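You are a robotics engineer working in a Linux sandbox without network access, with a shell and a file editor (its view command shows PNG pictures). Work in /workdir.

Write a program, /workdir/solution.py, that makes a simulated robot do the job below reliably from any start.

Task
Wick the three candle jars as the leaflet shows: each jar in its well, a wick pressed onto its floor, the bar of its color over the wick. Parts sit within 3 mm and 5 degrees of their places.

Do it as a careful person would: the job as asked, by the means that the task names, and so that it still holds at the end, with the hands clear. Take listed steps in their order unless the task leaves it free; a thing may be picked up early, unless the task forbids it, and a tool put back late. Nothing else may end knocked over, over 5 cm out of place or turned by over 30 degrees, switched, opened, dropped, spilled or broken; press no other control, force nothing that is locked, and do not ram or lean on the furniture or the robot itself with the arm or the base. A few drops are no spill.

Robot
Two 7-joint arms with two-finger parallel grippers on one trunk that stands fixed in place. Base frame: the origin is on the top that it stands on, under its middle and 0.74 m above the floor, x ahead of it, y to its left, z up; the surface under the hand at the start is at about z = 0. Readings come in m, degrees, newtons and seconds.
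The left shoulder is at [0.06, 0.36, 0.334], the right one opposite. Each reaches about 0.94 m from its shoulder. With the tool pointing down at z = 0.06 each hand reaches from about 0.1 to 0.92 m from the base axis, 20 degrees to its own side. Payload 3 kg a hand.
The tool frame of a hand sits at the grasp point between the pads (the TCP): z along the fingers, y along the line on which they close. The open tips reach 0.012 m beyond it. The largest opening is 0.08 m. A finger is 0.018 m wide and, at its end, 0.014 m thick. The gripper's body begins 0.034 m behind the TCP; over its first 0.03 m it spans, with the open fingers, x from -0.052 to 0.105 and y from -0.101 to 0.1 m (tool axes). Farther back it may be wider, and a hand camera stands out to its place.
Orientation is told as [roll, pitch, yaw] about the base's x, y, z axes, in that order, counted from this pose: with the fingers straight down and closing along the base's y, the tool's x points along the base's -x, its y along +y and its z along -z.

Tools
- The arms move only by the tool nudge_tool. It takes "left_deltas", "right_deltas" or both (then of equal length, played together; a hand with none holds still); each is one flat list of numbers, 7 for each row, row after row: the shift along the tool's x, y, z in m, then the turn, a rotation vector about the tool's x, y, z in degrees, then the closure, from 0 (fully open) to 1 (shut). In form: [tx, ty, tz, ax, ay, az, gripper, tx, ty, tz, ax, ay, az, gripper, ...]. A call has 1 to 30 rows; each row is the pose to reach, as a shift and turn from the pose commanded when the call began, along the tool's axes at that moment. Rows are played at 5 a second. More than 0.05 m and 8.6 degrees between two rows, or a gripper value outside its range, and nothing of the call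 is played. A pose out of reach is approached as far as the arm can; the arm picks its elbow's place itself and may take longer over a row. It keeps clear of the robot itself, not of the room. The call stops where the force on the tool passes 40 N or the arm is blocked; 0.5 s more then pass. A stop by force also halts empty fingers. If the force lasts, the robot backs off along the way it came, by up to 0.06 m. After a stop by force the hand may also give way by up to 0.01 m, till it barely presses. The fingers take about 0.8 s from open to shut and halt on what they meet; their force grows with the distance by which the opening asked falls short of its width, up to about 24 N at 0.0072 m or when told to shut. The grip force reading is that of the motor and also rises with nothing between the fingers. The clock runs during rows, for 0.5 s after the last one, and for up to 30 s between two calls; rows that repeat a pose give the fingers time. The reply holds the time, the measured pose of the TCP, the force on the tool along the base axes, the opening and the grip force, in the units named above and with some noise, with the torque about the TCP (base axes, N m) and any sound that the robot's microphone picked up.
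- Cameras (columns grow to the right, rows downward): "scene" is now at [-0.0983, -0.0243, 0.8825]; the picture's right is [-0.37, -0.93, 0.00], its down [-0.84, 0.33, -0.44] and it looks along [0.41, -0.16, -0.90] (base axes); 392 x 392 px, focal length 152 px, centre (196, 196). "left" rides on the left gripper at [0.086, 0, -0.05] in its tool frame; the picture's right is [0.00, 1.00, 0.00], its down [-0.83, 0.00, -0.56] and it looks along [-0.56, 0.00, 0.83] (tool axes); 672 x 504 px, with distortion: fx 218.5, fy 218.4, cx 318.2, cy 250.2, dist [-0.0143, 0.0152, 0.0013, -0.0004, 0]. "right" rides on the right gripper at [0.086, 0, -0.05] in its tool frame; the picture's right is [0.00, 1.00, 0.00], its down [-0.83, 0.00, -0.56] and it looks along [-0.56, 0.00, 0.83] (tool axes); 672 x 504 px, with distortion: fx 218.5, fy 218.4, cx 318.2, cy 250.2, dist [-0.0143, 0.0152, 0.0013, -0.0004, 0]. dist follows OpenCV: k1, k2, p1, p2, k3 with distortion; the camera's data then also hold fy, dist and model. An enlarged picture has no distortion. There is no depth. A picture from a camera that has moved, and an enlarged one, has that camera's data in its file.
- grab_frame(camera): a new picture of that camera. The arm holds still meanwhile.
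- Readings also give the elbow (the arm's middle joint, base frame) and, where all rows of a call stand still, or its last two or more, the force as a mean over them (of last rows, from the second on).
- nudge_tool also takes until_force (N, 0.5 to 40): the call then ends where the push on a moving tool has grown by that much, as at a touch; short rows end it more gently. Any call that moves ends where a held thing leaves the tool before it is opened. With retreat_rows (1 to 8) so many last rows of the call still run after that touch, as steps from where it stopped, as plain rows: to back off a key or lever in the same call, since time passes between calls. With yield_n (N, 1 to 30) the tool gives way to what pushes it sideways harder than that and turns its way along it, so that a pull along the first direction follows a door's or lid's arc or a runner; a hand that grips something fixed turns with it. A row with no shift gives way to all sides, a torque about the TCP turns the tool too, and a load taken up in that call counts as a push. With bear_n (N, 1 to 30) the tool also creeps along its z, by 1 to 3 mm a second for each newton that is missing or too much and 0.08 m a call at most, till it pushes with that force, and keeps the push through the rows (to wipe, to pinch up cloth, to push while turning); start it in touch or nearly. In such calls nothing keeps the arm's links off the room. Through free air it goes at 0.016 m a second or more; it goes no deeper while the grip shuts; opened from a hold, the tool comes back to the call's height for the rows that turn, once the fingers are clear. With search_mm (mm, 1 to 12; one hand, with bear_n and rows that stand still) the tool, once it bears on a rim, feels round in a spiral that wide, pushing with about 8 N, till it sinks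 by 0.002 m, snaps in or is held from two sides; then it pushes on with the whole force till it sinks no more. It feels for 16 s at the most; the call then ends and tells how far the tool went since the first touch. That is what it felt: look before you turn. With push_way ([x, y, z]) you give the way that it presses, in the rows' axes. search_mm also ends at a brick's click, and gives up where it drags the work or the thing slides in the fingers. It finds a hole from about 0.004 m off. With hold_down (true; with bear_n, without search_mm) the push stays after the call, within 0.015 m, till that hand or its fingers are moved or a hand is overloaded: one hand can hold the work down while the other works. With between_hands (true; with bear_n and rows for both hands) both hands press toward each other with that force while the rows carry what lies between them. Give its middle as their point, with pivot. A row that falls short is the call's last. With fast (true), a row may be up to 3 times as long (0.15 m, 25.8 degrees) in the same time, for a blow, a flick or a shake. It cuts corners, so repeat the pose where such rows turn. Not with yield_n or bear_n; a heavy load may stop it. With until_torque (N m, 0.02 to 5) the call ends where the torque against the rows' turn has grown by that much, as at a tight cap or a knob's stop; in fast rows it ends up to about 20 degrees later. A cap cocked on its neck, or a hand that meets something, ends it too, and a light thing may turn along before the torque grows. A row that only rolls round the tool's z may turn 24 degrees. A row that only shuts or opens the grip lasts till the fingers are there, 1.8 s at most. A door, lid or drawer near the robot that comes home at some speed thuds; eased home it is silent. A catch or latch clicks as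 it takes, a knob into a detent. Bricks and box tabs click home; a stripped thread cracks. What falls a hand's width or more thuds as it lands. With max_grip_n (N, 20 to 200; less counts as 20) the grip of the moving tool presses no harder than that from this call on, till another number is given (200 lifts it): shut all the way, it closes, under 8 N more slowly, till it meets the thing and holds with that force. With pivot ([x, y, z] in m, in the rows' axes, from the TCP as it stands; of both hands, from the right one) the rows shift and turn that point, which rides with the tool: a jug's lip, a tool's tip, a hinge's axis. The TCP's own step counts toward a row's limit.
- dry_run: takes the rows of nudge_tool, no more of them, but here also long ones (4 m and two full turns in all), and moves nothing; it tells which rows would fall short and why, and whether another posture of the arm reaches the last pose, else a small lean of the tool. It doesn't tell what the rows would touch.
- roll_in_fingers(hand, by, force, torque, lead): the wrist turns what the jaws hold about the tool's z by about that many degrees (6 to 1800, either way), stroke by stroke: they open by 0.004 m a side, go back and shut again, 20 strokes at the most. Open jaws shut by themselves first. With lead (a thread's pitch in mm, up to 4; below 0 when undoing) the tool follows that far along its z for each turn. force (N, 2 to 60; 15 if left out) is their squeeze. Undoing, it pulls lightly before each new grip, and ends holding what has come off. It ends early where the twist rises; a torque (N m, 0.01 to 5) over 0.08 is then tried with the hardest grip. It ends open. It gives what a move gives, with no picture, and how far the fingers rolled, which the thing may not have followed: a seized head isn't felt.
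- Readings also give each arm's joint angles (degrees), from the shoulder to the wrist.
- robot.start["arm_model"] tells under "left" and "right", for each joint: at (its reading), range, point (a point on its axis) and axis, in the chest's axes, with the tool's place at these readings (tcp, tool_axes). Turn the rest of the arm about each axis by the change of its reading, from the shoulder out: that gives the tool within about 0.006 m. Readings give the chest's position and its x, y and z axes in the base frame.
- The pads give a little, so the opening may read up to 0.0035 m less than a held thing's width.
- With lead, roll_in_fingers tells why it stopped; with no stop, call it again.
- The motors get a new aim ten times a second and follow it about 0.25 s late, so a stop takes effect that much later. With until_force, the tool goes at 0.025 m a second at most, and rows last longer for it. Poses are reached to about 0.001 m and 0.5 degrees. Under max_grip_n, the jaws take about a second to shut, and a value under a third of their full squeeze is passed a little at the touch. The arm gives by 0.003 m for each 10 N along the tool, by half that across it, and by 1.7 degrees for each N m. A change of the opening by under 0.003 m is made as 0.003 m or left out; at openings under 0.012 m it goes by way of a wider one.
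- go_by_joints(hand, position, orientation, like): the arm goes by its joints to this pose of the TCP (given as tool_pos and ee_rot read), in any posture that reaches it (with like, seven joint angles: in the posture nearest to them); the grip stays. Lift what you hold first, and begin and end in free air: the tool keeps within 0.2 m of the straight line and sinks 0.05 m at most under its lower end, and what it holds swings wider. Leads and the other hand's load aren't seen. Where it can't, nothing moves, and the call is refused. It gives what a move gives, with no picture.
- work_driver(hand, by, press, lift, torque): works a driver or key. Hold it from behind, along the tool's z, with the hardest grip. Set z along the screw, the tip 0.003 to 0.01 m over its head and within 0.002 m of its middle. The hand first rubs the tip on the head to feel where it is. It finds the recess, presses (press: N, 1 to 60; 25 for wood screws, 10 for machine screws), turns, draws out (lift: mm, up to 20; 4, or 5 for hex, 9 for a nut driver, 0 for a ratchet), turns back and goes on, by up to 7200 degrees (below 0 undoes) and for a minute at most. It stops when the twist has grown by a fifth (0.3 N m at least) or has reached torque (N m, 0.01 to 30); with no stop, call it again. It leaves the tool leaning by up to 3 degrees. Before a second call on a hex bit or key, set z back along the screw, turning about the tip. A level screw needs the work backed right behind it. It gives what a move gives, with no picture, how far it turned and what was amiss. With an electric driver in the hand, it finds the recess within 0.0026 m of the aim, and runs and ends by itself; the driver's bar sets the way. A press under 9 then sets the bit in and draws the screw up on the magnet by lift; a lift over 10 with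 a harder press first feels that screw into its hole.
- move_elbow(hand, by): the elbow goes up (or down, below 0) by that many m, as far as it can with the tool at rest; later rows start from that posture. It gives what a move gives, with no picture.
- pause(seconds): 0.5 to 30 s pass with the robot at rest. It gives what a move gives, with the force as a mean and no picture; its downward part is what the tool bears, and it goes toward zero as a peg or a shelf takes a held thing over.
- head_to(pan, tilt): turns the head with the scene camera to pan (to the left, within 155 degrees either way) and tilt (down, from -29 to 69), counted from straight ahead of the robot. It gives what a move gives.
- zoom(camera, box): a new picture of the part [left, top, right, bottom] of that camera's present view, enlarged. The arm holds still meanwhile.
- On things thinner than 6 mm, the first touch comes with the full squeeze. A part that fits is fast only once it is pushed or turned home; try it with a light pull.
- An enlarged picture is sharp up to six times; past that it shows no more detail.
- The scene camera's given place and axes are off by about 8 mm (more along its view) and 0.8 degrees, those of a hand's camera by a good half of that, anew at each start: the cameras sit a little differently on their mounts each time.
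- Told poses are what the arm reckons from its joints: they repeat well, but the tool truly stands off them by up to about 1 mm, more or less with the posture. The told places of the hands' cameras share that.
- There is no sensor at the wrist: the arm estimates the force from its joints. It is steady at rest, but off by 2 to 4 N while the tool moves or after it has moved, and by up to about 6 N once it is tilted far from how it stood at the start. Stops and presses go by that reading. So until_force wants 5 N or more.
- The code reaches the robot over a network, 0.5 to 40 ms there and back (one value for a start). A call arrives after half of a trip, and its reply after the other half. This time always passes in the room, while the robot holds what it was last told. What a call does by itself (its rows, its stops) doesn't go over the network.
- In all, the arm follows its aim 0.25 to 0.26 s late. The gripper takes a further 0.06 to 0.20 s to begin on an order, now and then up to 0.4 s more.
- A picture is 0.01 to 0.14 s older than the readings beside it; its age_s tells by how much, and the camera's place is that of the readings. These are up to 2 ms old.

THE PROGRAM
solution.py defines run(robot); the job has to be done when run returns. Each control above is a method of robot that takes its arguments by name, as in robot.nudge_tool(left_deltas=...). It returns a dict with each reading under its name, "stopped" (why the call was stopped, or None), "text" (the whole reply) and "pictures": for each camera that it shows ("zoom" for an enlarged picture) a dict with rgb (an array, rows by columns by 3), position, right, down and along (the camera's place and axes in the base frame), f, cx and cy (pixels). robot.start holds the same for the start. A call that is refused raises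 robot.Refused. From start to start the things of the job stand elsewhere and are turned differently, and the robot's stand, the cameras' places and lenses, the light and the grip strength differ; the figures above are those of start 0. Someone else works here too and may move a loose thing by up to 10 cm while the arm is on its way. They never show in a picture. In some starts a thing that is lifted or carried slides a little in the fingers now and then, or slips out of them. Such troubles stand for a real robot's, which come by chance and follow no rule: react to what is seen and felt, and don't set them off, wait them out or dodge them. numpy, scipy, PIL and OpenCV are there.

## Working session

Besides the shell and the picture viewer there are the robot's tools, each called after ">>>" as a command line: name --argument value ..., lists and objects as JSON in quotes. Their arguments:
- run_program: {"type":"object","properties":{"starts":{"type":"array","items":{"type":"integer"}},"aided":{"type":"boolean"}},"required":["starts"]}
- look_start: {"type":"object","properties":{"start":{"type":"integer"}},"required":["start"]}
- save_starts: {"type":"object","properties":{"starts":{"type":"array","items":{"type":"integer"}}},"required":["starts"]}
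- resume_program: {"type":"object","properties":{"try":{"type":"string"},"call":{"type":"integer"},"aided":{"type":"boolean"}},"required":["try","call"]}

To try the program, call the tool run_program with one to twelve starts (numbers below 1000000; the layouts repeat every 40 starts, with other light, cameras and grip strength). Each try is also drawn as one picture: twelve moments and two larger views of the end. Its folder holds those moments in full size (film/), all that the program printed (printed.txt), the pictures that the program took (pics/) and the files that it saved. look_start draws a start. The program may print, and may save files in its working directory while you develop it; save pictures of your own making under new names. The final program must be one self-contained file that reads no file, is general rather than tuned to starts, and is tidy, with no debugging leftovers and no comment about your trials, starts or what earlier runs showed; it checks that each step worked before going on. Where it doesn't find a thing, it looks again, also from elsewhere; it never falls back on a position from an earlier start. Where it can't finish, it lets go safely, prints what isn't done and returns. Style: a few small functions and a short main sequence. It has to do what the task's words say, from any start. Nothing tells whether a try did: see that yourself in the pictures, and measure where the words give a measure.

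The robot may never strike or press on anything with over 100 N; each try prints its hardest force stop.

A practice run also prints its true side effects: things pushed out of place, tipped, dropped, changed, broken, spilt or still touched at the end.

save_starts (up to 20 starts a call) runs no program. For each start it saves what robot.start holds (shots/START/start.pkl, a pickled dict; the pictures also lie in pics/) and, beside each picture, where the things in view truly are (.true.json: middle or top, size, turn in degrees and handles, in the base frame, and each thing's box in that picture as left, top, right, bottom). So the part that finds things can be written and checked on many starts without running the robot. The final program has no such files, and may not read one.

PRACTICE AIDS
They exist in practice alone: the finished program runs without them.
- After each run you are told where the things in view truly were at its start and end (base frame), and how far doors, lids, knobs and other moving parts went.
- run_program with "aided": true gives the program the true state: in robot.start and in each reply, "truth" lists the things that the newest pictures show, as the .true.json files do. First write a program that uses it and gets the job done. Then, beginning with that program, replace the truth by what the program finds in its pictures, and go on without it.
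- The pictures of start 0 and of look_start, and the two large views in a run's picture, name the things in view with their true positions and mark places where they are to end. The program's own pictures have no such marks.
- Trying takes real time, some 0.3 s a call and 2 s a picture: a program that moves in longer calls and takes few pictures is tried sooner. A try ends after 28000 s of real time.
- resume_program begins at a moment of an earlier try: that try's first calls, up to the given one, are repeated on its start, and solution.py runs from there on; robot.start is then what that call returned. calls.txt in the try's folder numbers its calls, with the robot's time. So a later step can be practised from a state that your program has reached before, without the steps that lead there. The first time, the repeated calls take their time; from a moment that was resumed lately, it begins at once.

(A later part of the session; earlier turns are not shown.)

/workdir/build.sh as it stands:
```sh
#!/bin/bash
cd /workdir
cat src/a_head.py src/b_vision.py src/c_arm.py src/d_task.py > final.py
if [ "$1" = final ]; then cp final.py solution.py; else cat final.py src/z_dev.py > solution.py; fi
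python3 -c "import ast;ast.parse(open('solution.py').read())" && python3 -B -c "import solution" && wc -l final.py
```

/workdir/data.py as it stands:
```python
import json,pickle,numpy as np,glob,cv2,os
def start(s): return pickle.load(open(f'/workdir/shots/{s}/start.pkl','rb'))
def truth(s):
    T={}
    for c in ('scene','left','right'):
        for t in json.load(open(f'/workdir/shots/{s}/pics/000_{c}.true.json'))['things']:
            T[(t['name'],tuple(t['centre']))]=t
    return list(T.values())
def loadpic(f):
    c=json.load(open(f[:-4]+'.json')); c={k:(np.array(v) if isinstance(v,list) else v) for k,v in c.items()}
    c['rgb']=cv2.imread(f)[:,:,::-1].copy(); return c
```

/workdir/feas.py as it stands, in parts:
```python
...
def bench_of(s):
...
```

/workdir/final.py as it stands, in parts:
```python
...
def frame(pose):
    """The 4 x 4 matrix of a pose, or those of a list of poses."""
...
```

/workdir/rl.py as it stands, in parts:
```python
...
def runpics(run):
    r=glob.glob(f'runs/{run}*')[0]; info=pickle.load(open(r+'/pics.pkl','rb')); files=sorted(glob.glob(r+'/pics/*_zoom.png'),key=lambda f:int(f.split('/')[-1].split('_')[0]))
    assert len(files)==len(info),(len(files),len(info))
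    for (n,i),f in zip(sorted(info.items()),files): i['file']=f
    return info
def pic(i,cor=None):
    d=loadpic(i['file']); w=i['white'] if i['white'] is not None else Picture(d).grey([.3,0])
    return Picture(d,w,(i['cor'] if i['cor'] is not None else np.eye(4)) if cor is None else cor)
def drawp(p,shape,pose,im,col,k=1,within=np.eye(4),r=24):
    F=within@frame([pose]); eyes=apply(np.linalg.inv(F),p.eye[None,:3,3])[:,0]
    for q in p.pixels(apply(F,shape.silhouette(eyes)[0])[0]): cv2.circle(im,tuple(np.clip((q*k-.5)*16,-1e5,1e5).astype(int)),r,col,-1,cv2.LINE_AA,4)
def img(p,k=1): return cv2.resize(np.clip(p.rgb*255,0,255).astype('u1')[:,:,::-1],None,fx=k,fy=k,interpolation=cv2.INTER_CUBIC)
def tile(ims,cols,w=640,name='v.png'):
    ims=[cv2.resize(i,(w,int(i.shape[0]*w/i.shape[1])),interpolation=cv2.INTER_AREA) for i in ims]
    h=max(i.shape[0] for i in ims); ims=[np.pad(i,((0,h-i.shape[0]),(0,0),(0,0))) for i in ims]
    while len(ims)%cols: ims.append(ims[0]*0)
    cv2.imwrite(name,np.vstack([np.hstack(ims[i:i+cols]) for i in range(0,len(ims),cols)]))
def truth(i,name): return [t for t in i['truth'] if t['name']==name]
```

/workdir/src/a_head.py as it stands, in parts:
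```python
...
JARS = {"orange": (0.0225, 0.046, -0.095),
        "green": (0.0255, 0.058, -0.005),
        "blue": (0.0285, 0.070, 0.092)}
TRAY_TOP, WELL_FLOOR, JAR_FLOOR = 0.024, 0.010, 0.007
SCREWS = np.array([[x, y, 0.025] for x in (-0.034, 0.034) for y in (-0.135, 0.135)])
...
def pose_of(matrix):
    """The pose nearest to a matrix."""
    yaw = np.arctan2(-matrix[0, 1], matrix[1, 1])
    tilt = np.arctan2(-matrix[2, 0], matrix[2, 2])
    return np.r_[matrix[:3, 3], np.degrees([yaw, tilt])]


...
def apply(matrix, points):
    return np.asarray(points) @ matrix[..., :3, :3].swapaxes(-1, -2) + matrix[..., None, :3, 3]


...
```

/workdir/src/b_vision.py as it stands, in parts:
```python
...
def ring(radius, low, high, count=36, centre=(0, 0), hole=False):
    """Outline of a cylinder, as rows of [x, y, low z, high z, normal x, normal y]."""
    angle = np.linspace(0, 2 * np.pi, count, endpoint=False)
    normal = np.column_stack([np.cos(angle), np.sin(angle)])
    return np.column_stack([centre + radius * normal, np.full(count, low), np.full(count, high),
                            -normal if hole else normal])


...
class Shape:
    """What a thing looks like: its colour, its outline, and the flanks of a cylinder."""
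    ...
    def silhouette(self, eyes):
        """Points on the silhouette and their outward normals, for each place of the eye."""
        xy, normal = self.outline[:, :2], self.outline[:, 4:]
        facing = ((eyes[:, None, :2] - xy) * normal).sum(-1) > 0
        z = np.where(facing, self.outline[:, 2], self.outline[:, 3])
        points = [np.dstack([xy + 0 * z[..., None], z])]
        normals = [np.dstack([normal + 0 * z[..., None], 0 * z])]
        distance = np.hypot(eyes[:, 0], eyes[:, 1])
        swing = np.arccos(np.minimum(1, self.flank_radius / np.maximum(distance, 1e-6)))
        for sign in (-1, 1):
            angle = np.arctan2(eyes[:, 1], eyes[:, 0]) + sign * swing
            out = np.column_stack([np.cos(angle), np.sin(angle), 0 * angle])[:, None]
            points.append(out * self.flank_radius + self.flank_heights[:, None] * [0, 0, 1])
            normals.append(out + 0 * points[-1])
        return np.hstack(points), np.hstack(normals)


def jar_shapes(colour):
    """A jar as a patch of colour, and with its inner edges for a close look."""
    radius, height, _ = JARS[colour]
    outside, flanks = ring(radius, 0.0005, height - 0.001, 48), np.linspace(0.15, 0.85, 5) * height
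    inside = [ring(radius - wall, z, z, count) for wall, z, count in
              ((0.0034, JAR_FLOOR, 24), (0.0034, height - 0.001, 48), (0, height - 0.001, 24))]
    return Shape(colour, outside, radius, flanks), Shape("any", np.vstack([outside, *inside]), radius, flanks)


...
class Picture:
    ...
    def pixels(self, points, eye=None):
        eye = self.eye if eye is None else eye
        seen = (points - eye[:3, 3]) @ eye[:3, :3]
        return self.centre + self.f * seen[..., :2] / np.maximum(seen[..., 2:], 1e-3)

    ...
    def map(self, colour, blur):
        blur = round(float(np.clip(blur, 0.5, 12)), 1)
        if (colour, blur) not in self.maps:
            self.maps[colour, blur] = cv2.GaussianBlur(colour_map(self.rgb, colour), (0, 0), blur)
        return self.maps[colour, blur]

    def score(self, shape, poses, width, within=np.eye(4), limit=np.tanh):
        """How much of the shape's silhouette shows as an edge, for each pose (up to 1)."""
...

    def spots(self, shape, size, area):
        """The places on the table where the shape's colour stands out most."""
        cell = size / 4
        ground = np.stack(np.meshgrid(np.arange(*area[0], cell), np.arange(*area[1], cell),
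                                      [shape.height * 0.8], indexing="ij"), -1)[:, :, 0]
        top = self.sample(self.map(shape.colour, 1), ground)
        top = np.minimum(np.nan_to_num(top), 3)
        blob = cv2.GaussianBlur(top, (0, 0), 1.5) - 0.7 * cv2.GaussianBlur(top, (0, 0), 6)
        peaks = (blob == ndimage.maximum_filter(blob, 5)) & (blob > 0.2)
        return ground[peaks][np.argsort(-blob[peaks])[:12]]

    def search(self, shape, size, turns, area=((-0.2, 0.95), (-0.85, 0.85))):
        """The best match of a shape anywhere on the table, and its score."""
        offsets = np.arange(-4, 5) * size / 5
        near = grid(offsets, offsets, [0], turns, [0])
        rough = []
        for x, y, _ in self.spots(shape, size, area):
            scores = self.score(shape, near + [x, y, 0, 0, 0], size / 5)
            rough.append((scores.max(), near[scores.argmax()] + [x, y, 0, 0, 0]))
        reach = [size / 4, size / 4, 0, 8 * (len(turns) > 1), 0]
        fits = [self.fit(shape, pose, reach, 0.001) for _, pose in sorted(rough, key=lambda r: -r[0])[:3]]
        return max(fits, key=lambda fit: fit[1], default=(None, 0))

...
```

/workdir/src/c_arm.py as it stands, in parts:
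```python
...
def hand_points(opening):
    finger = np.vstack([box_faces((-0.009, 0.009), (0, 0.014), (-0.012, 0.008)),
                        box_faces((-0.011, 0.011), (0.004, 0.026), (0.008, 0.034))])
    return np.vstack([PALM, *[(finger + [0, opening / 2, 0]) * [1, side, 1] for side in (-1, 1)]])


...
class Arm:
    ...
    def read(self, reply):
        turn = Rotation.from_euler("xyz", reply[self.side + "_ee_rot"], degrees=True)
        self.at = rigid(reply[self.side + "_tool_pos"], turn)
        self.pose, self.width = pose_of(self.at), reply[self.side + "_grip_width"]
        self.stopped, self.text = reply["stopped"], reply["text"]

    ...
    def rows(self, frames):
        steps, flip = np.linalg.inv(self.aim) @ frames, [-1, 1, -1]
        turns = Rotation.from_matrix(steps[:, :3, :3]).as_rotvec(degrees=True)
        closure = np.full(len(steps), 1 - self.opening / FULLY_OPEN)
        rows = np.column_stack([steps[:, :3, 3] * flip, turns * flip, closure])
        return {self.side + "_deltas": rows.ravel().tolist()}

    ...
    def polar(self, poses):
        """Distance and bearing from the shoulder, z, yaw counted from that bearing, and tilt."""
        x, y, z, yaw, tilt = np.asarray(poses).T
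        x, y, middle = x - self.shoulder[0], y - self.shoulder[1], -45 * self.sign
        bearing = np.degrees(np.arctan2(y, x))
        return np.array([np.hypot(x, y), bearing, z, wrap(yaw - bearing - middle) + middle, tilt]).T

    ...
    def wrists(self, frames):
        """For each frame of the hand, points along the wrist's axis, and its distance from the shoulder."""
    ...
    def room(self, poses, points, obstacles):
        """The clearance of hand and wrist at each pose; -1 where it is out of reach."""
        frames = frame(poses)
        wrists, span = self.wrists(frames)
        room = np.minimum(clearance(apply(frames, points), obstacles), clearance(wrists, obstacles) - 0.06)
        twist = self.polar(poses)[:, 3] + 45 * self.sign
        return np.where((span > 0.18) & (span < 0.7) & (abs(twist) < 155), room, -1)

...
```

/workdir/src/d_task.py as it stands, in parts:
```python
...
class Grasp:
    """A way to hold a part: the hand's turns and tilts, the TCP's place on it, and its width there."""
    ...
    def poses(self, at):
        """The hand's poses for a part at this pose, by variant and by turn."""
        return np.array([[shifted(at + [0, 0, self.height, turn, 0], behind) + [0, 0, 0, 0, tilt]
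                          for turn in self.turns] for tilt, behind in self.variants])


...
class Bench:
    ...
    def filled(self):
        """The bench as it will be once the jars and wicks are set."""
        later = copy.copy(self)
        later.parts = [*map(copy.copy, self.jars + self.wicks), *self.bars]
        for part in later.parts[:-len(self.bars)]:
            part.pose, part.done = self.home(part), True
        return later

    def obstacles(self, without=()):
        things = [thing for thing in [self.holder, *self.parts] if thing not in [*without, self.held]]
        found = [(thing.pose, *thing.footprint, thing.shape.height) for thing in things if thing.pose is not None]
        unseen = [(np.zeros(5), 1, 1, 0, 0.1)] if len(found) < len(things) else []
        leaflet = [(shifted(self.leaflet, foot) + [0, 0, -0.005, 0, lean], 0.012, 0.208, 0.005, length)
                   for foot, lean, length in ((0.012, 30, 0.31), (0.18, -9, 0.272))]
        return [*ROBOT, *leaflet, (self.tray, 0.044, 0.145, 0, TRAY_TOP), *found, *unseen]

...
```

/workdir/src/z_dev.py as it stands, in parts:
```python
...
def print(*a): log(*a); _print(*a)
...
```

View /workdir/v.png

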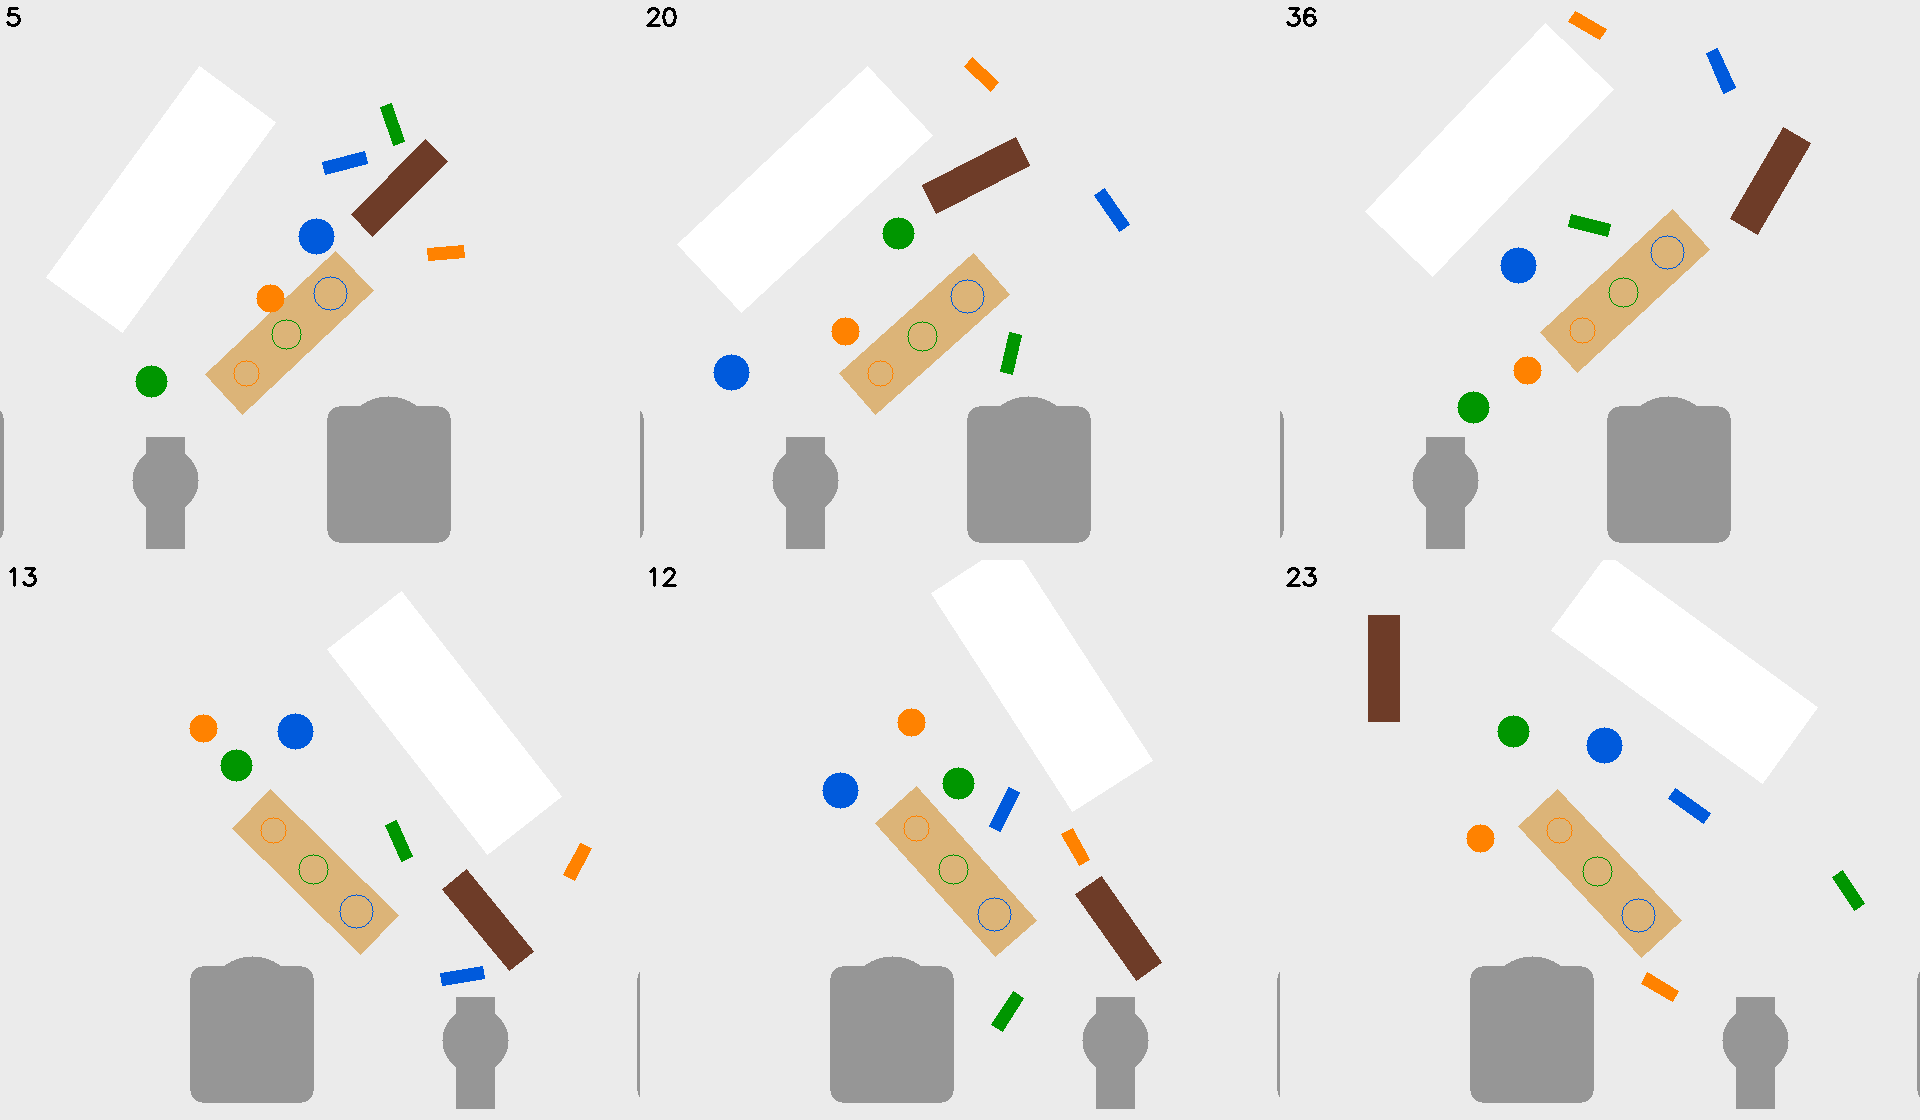

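```bash
cd /workdir && grep -h "calib" runs/015_start*/log.txt | sed 's/res mm.*//' | awk 'NR%2==0' | cut -c1-200; cat > t24.py <<'E'
from feas import *
import sys
real={20:([0.2346,-0.2182,0,225.04,0],[0.4108,-0.0527,0,44,0]),36:([0.3058,-0.2876,0,225.08,0],[0.4777,-0.1246,0,45.75,0])}
for s,i in ((20,1),(36,0),(13,2),(15,2)):
    b=bench_of(s)
    if s in real: b.tray=np.array(real[s][0]); print('leaf',b.leaflet,real[s][1])
    for st,name in ((b,'early'),(b.filled(),'late')):
        bar=b.bars[i]; L=2*bar.footprint[1]; rows=[]
        T=(-22,-15,-8,0,8,15,22,30,39,48)
        for nm,g in (('end',Grasp((0,180),T,[0.002],0.018,L,0.012)),('side',Grasp((90,270),T,[0.004,-0.012,0.02],0.018,0.02)),('askew',Grasp([sd+k for sd in (90,270) for k in (-30,-15,15,30)],T,[0.004,-0.012,0.02],0.018,0.02,0.028))):
            P=g.poses(bar.pose).reshape(-1,5); r=b.arm.room(P,hand_points(g.opening),st.obstacles([bar])); sp=b.arm.wrists(frame(P))[1]
            for k in np.argsort(-r)[:4]: rows.append((nm,round(r[k]*1000,1),'tw',round(b.arm.polar(P[k])[3]),'tilt',P[k][4],'span',round(sp[k],3)))
        print(s,name,bar.pose); [print('   ',*r) for r in rows if r[1]>-2]
E
python3 t24.py
```

```text
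[30 36s] calib [-0.0016 -0.0019  0.0004] [-0.1428 -0.0082  0.073 ] tray [ 0.2346 -0.2182  0.     45.0382  0.    ] leaflet [ 0.4108 -0.0527  0.     44.      0.    ] 
[30 38s] calib [-0.0035 -0.0017  0.    ] [-0.3687  0.6425  0.0153] tray [  0.2758   0.2602   0.     135.1374   0.    ] leaflet [  0.5362   0.1599   0.     -35.75     0.    ] 
[33 43s] calib [0.0012 0.0004 0.0097] [ 0.0093 -0.1995 -0.091 ] tray [ 0.3058 -0.2876  0.     45.1669  0.    ] leaflet [ 0.4776 -0.1246  0.     45.75    0.    ] 
[30 38s] calib [-0.0025  0.0026  0.0001] [-0.2613 -0.0184 -0.3237] tray [ 0.3061 -0.2881  0.     45.0533  0.    ] leaflet [ 0.4793 -0.0865  0.     33.4375  0.    ] 
[33 43s] calib [ 0.0004 -0.0001  0.0005] [-0.3826 -0.0668 -0.0723] tray [ 0.2345 -0.218   0.     45.026   0.    ] leaflet [ 0.4106 -0.0575  0.     52.625   0.    ] 
[91 71s] calib [ 0.0038 -0.0025  0.0021] [-0.2117  0.2091  0.0201] tray [  0.2778   0.2613   0.     135.0629   0.    ] leaflet [  0.5264   0.1575   0.     -30.5      0.    ] 
[30 37s] calib [ 0.0011  0.001  -0.0068] [-0.308  -0.2317  0.3098] tray [ 0.306  -0.2888  0.     45.0118  0.    ] leaflet [ 0.5005 -0.1014  0.     51.9375  0.    ] 
[30 38s] calib [-0.0023 -0.0001  0.0038] [-0.0733 -0.2755 -0.6815] tray [ 0.3056 -0.2889  0.     44.9054  0.    ] leaflet [ 0.518  -0.1502  0.     61.      0.    ] 
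[30 38s] calib [ 0.0018 -0.0021  0.0033] [-0.7678  0.1221  0.0422] tray [ 0.305  -0.2888  0.     44.9807  0.    ] leaflet [ 0.5337 -0.1753  0.     49.125   0.    ] 
[30 37s] calib [-0.0022 -0.0012 -0.0024] [ 0.1123 -0.0075  0.049 ] tray [  0.2769   0.2611   0.     134.934    0.    ] leaflet [  0.5401   0.1868   0.     -56.25     0.    ] 
[30 38s] calib [ 0.0013 -0.0049  0.001 ] [ 0.2031  0.0919 -0.0366] tray [  0.2757   0.2602   0.     135.0223   0.    ] leaflet [  0.478    0.1192   0.     -52.0625   0.    ] 
leaf [ 0.413 -0.051  0.    43.    -0.   ] [0.4108, -0.0527, 0, 44, 0]
20 early [  0.205  -0.331   0.    257.      0.   ]
    end 0.0 tw 65 tilt 48.0 span 0.229
    end 0.0 tw 65 tilt 39.0 span 0.197
    side 1.8 tw -21 tilt 22.0 span 0.183
    side 1.6 tw -24 tilt 30.0 span 0.197
    side 1.1 tw -26 tilt 48.0 span 0.251
    side 0.7 tw -26 tilt 39.0 span 0.217
    askew 6.4 tw -58 tilt 39.0 span 0.198
    askew 6.1 tw -42 tilt 39.0 span 0.209
    askew 5.9 tw -53 tilt 39.0 span 0.21
    askew 5.5 tw -48 tilt 30.0 span 0.191
20 late [  0.205  -0.331   0.    257.      0.   ]
leaf [ 0.48  -0.125  0.    46.    -0.   ] [0.4777, -0.1246, 0, 45.75, 0]
36 early [  0.734  -0.229   0.    150.      0.   ]
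    askew 8.7 tw -99 tilt 48.0 span 0.613
    askew 3.8 tw -99 tilt 39.0 span 0.606
    askew -1.6 tw -99 tilt 30.0 span 0.602
36 late [  0.734  -0.229   0.    150.      0.   ]
    askew 8.7 tw -99 tilt 48.0 span 0.613
    askew 3.8 tw -99 tilt 39.0 span 0.606
    askew -1.6 tw -99 tilt 30.0 span 0.602
13 early [  0.104   0.021   0.    189.      0.   ]
    end 0.0 tw -88 tilt 0.0 span 0.276
    end -0.6 tw -88 tilt -8.0 span 0.277
    end -0.7 tw 91 tilt 30.0 span 0.296
    end -1.2 tw -88 tilt -15.0 span 0.28
    askew 3.8 tw -29 tilt -22.0 span 0.236
    askew 2.1 tw -194 tilt 22.0 span 0.227
    askew 1.6 tw -194 tilt 15.0 span 0.231
    askew 1.1 tw -194 tilt 30.0 span 0.229
13 late [  0.104   0.021   0.    189.      0.   ]
    end 0.0 tw -88 tilt -22.0 span 0.286
    end 0.0 tw -88 tilt -15.0 span 0.28
    end 0.0 tw -88 tilt 0.0 span 0.276
    end 0.0 tw -88 tilt -8.0 span 0.277
    askew 3.7 tw -29 tilt -15.0 span 0.241
    askew 3.1 tw 30 tilt 30.0 span 0.386
    askew 2.1 tw -194 tilt 22.0 span 0.227
    askew 1.6 tw -194 tilt 15.0 span 0.231
15 early [  0.375  -0.249   0.    227.      0.   ]
    side 0.0 tw 117 tilt -22.0 span 0.307
    side 0.0 tw 119 tilt -22.0 span 0.316
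    side 0.0 tw 117 tilt -15.0 span 0.292
    side 0.0 tw 114 tilt -22.0 span 0.298
    askew 0.0 tw -32 tilt -22.0 span 0.241
    askew 0.0 tw -47 tilt -22.0 span 0.247
    askew 0.0 tw 102 tilt -22.0 span 0.292
    askew 0.0 tw 87 tilt -22.0 span 0.278
15 late [  0.375  -0.249   0.    227.      0.   ]
    end 4.1 tw 27 tilt 22.0 span 0.337
    end 3.8 tw 27 tilt 30.0 span 0.366
    end 3.0 tw 27 tilt 15.0 span 0.313
    end 0.0 tw 27 tilt 39.0 span 0.399
    side -1.0 tw -59 tilt 0.0 span 0.278
```

```bash
cd /workdir && cp -r src src_v015 && python3 - <<'E'
import re
p='src/a_head.py'; s=open(p).read()
s=s.replace('''    """The pose nearest to a matrix."""
    yaw = np.arctan2(-matrix[0, 1], matrix[1, 1])
    tilt = np.arctan2(-matrix[2, 0], matrix[2, 2])
    return np.r_[matrix[:3, 3], np.degrees([yaw, tilt])]
''','''    """The pose nearest to a matrix, or those of a list of matrices."""
    yaw = np.arctan2(-matrix[..., 0, 1], matrix[..., 1, 1])
    tilt = np.arctan2(-matrix[..., 2, 0], matrix[..., 2, 2])
    return np.concatenate([matrix[..., :3, 3], np.degrees(np.stack([yaw, tilt], -1))], -1)


def pose_along(foot, axis):
    """The poses of round things with these feet and axes."""
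    angles = np.arctan2(axis[..., 1], axis[..., 0]), np.arccos(np.clip(axis[..., 2], -1, 1))
    return np.concatenate([foot, np.degrees(np.stack(angles, -1))], -1)


def unit(vectors):
    return vectors / np.linalg.norm(vectors, axis=-1, keepdims=True)
''')
open(p,'w').write(s)
p='src/b_vision.py'; s=open(p).read()
s=s.replace('''        points = [np.dstack([xy + 0 * z[..., None], z])]
        normals = [np.dstack([normal + 0 * z[..., None], 0 * z])]
''','''        side, view = np.where(eyes[:, 2:] < z, -1, 1)[..., None], unit(eyes - [0, 0, self.height / 2])
        points = [np.dstack([xy * side, z])]
        normals = [unit(np.dstack([normal * side * abs(view[:, None, 2:]), -view[:, :2] @ normal.T]))]
''')
s=s.replace('''    def spots(self''','''    def fit_tumbled(self, shapes, places):
        """The best match of a jar in any stance near one of these places, and its score."""
        random, half = np.random.default_rng(0), shapes[0].height / 2
        middles = np.repeat(places, 1500, axis=0)
        axes, kept = unit(random.normal(size=middles.shape)), 0
        for width in np.geomspace(0.008, 0.0006, 24):
            noise = width * random.normal(size=(len(middles), 7))
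            noise[:kept] = 0
            middles += 0.7 * noise[:, :3] + 2.5 * noise[:, 6:] * unit(middles - self.eye[:3, 3])
            middles[:, 2] = np.clip(middles[:, 2], shapes[0].flank_radius, half + TRAY_TOP + 0.005)
            axes = unit(axes + 30 * noise[:, 3:6])
            axes *= np.where(axes[:, 2:] < -0.2, -1, 1)
            poses = pose_along(middles - half * axes, axes)
            scores = sum(self.score(shape, poses, width, limit=np.arcsinh) for shape in shapes[:1 + (width < 0.003)])
            best, kept = np.tile(np.argsort(-scores)[:50], 16), 50
            middles, axes = middles[best], axes[best]
        return poses[best[0]], np.mean([self.score(shape, poses[best[:1]], 0.0012) for shape in shapes])

    def spots(self''')
open(p,'w').write(s)
E
./build.sh; cat > t25.py <<'E'
from rl import *
import time,sys
def test(run,ks,col,draw=True):
    I=runpics(run); ims=[]
    for k in ks:
        if k not in I: continue
        p=pic(I[k]); sh=jar_shapes(col); t=truth(I[k],col+' candle jar'); t0=time.time()
        sp=p.spots(sh[0],2*JARS[col][0],((-0.2,0.95),(-0.85,0.85)))[:3]
        if not len(sp): print(k,'none'); continue
        pose,sc=p.fit_tumbled(sh,sp); mid=apply(frame(pose),[[0,0,sh[0].height/2]])[0]
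        print(run,k,p.rgb.shape,'eye z %.2f'%p.eye[2,3],pose,'sc %.2f'%sc,(np.round((mid-t[0]['centre'])*1000,1),t[0]['tilt']) if t else None,'%.1fs'%(time.time()-t0))
        im=img(p); drawp(p,sh[1],pose,im,(0,0,255),r=14); c=p.pixels(mid).astype(int); R=int(p.f*0.08/np.linalg.norm(p.eye[:3,3]-mid)); im=cv2.getRectSubPix(im,(2*R,2*R),tuple(map(float,c))); ims.append(im)
    return ims
if __name__=='__main__':
    ims=test('015_start45',[50,53,56,59],'green')+test('015_start52',[91,95,98,101,104,107,155,158],'blue')
    tile(ims,4,400)
E
python3 t25.py
```

```text
1027 final.py
015_start45 50 (506, 672, 3) eye z 0.25 [   0.2396   -0.192     0.0246 -110.1308   14.3043] sc 0.93 (array([ 0.2,  0.4, -0.7]), 12) 1.9s
015_start45 53 (506, 672, 3) eye z 0.31 [ 0.2223 -0.2142  0.     46.7198 10.6567] sc 0.87 (array([-11.1, -11.3, -25. ]), 12) 1.4s
015_start45 56 (506, 672, 3) eye z 0.19 [   0.2589   -0.1839    0.0322 -139.5612   35.9134] sc 0.87 (array([9.2, 4.3, 2.3]), 12) 1.5s
015_start45 59 (506, 672, 3) eye z 0.31 [ 0.2155 -0.2177 -0.0006 34.6731 19.2274] sc 0.86 (array([-13.8, -13.3, -26.7]), 12) 1.4s
015_start52 91 (506, 672, 3) eye z 0.31 [  0.3606   0.5422   0.0272 -66.2327  87.6812] sc 0.77 (array([-0.5,  0.7, -0.4]), 90) 1.3s
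015_start52 95 (506, 672, 3) eye z 0.31 [ 0.3397  0.1563  0.04   64.8859 56.118 ] sc 0.35 (array([ -23.2, -327.8,   30.3]), 90) 1.4s
015_start52 98 (506, 672, 3) eye z 0.31 [  0.3613   0.5428   0.0276 -68.4951  88.5391] sc 0.81 (array([-1.1,  0.7, -0.5]), 90) 1.4s
015_start52 101 (506, 672, 3) eye z 0.31 [  0.3603   0.5418   0.0278 -65.6033  88.8905] sc 0.77 (array([-0.5,  0.4, -0.5]), 90) 1.5s
015_start52 104 (506, 672, 3) eye z 0.31 [  0.3878   0.4784   0.0285 113.3397  90.0366] sc 0.74 (array([-0.8,  0.1, -0.5]), 90) 1.5s
015_start52 107 (506, 672, 3) eye z 0.31 [  0.3596   0.5422   0.0275 -64.7357  88.412 ] sc 0.75 (array([-0.7,  1. , -0.5]), 90) 1.3s
015_start52 155 (506, 672, 3) eye z 0.34 [ 0.3264  0.0796  0.0294 64.78   51.4732] sc 0.48 (array([ -37.1, -406. ,   21.9]), 90) 1.3s
015_start52 158 (506, 672, 3) eye z 0.31 [ -0.0798  -0.1999   0.0359 141.6979  99.7438] sc 0.49 (array([-481.5, -688.8,    1. ]), 90) 1.3s
```

View /workdir/v.png

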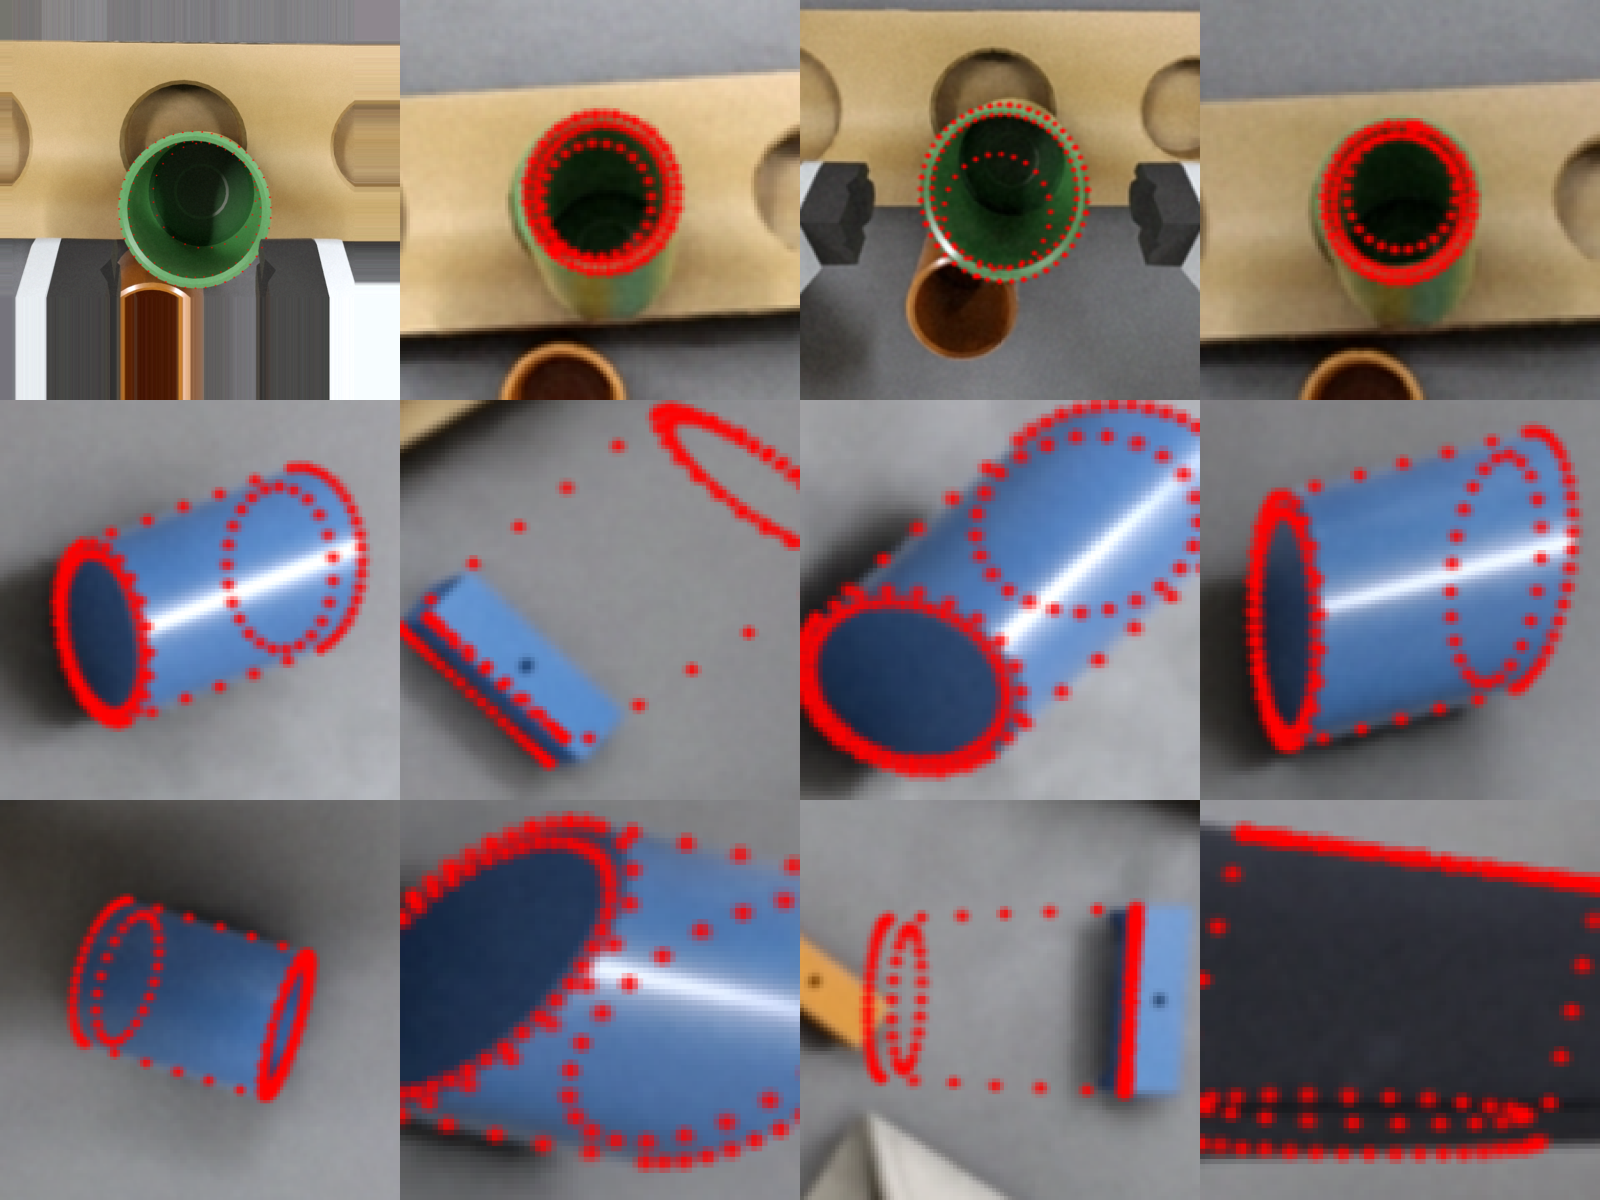

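```bash
cd /workdir && python3 - <<'E'
p='src/b_vision.py'; s=open(p).read()
a=s.index("    def fit_tumbled"); b=s.index("    def spots(self")
s=s[:a]+s[b:]
s=s.replace('''    def spots(self, shape, size, area):''','''    def spots(self, shape, size, area=TABLE):''').replace('''area=((-0.2, 0.95), (-0.85, 0.85))):''','''area=TABLE):''')
s+='''

def fit_tumbled(pictures, shapes, places):
    """The best match of a jar in any stance near one of these places, and its score."""
    def scores(poses, width, shapes, limit):
        return np.mean([picture.score(shape, poses, width, limit=limit) for picture in pictures for shape in shapes], 0)

    random, half = np.random.default_rng(0), shapes[0].height / 2
    middles = np.repeat(places, 2000, axis=0)
    axes, kept = unit(random.normal(size=middles.shape)), 0
    for width in np.geomspace(0.008, 0.0006, 24):
        noise = width * random.normal(size=(len(middles), 7))
        noise[:kept] = 0
        middles += 0.7 * noise[:, :3] + 2.5 * noise[:, 6:] * unit(middles - pictures[0].eye[:3, 3])
        middles[:, 2] = np.clip(middles[:, 2], shapes[0].flank_radius, half + TRAY_TOP + 0.005)
        axes = unit(axes + 30 * noise[:, 3:6])
        axes *= np.where(axes[:, 2:] < -0.2, -1, 1)
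        poses = pose_along(middles - half * axes, axes)
        best = np.argsort(-scores(poses, width, shapes[:1 + (width < 0.004)], np.arcsinh))[:50]
        middles, axes, kept = np.tile(middles[best], (16, 1)), np.tile(axes[best], (16, 1)), len(best)
    return poses[best[0]], scores(poses[best[:1]], 0.0012, shapes, np.tanh)[0]


def mouth_up(pictures, jar, pose):
    """A lying jar's pose, or the one turned end over end: whichever has its mouth where the pictures show one."""
    def evidence(pose):
        eyes = apply(np.linalg.inv(frame(pose)), [picture.eye[:3, 3] for picture in pictures])
        shown = [picture.score(mouth, [pose], 0.0008)[0] - 0.6 for picture in pictures]
        return np.maximum(unit(eyes - [0, 0, jar.height])[:, 2], 0) @ shown

    mouth = Shape("any", ring(jar.flank_radius - JAR_WALL, jar.height - 0.001, jar.height - 0.001))
    return max(pose, pose_of(frame(pose) @ frame([0, 0, jar.height, 180, 180])), key=evidence)
'''
s=s.replace("((0.0034, JAR_FLOOR, 24), (0.0034, height - 0.001, 48)","((JAR_WALL, JAR_FLOOR, 24), (JAR_WALL, height - 0.001, 48)")
open(p,'w').write(s)
p='src/a_head.py'; s=open(p).read()
s=s.replace("TRAY_TOP, WELL_FLOOR, JAR_FLOOR = 0.024, 0.010, 0.007","TRAY_TOP, WELL_FLOOR, JAR_FLOOR, JAR_WALL = 0.024, 0.010, 0.007, 0.0034\nTABLE = ((-0.2, 0.95), (-0.85, 0.85))")
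open(p,'w').write(s)
E
./build.sh; cat > t25.py <<'E'
from rl import *
import time,sys
def test(run,groups,col):
    I=runpics(run); ims=[]
    for ks in groups:
        P=[pic(I[k]) for k in ks]; p=P[0]; sh=jar_shapes(col); t=truth(I[ks[0]],col+' candle jar'); t0=time.time()
        sp=p.spots(sh[0],2*JARS[col][0])[:2]
        pose,sc=fit_tumbled(P,sh,sp)
        m=Shape("any", ring(sh[0].flank_radius - JAR_WALL, sh[0].height - 0.001, sh[0].height - 0.001))
        if pose[4]>60: pose=mouth_up(P,sh[0],pose); print('   ring',[[round(float(q.score(m,[ps],0.0008)[0]),2) for q in P] for ps in (pose,pose_of(frame(pose) @ frame([0, 0, sh[0].height, 180, 180])))])
        mid=apply(frame(pose),[[0,0,sh[0].height/2]])[0]
        print(run,ks,pose,'sc %.2f'%sc,(np.round((mid-t[0]['centre'])*1000,1),t[0]['tilt']) if t else None,'%.1fs'%(time.time()-t0))
if __name__=='__main__':
    test('015_start45',[[53],[56],[53,56],[56,59],[50,53]],'green'); test('015_start52',[[91],[98],[104],[107],[91,104]],'blue')
E
python3 t25.py
```

```text
1042 final.py
015_start45 [53] [ 0.2236 -0.214   0.0004 53.3076  9.6645] sc 0.86 (array([-10.6, -11.2, -24.6]), 12) 1.6s
015_start45 [56] [   0.2588   -0.1844    0.0324 -139.7609   35.2726] sc 0.87 (array([9.2, 4. , 2.7]), 12) 1.6s
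015_start45 [53, 56] [   0.2424   -0.1919    0.0246 -119.4637   15.5474] sc 0.76 (array([ 1.7,  0.5, -0.9]), 12) 3.3s
015_start45 [56, 59] [   0.2433   -0.1915    0.0241 -121.8446   15.7712] sc 0.76 (array([ 2.2,  0.9, -1.4]), 12) 3.4s
015_start45 [50, 53] [   0.2409   -0.1954    0.0246 -123.1476   11.7047] sc 0.79 (array([ 0.8, -1.2, -0.5]), 12) 3.5s
   ring [[0.85], [0.31]]
015_start52 [91] [  0.3606   0.5422   0.0273 -66.3304  87.9446] sc 0.77 (array([-0.6,  0.6, -0.5]), 90) 1.6s
   ring [[0.85], [0.4]]
015_start52 [98] [  0.3612   0.5428   0.0274 -68.6302  88.2143] sc 0.81 (array([-1.2,  0.7, -0.5]), 90) 1.4s
   ring [[0.83], [0.44]]
015_start52 [104] [  0.3876   0.4784   0.0289 113.1454  90.5911] sc 0.74 (array([-1. ,  0.1, -0.5]), 90) 1.2s
   ring [[0.92], [0.38]]
015_start52 [107] [  0.3595   0.5423   0.0277 -64.9746  88.6013] sc 0.75 (array([-0.9,  1. , -0.5]), 90) 1.2s
   ring [[0.84, 0.4], [0.33, 0.85]]
015_start52 [91, 104] [  0.3605   0.5423   0.0277 -66.8387  88.5889] sc 0.72 (array([-1. ,  0.5, -0.5]), 90) 3.0s
```

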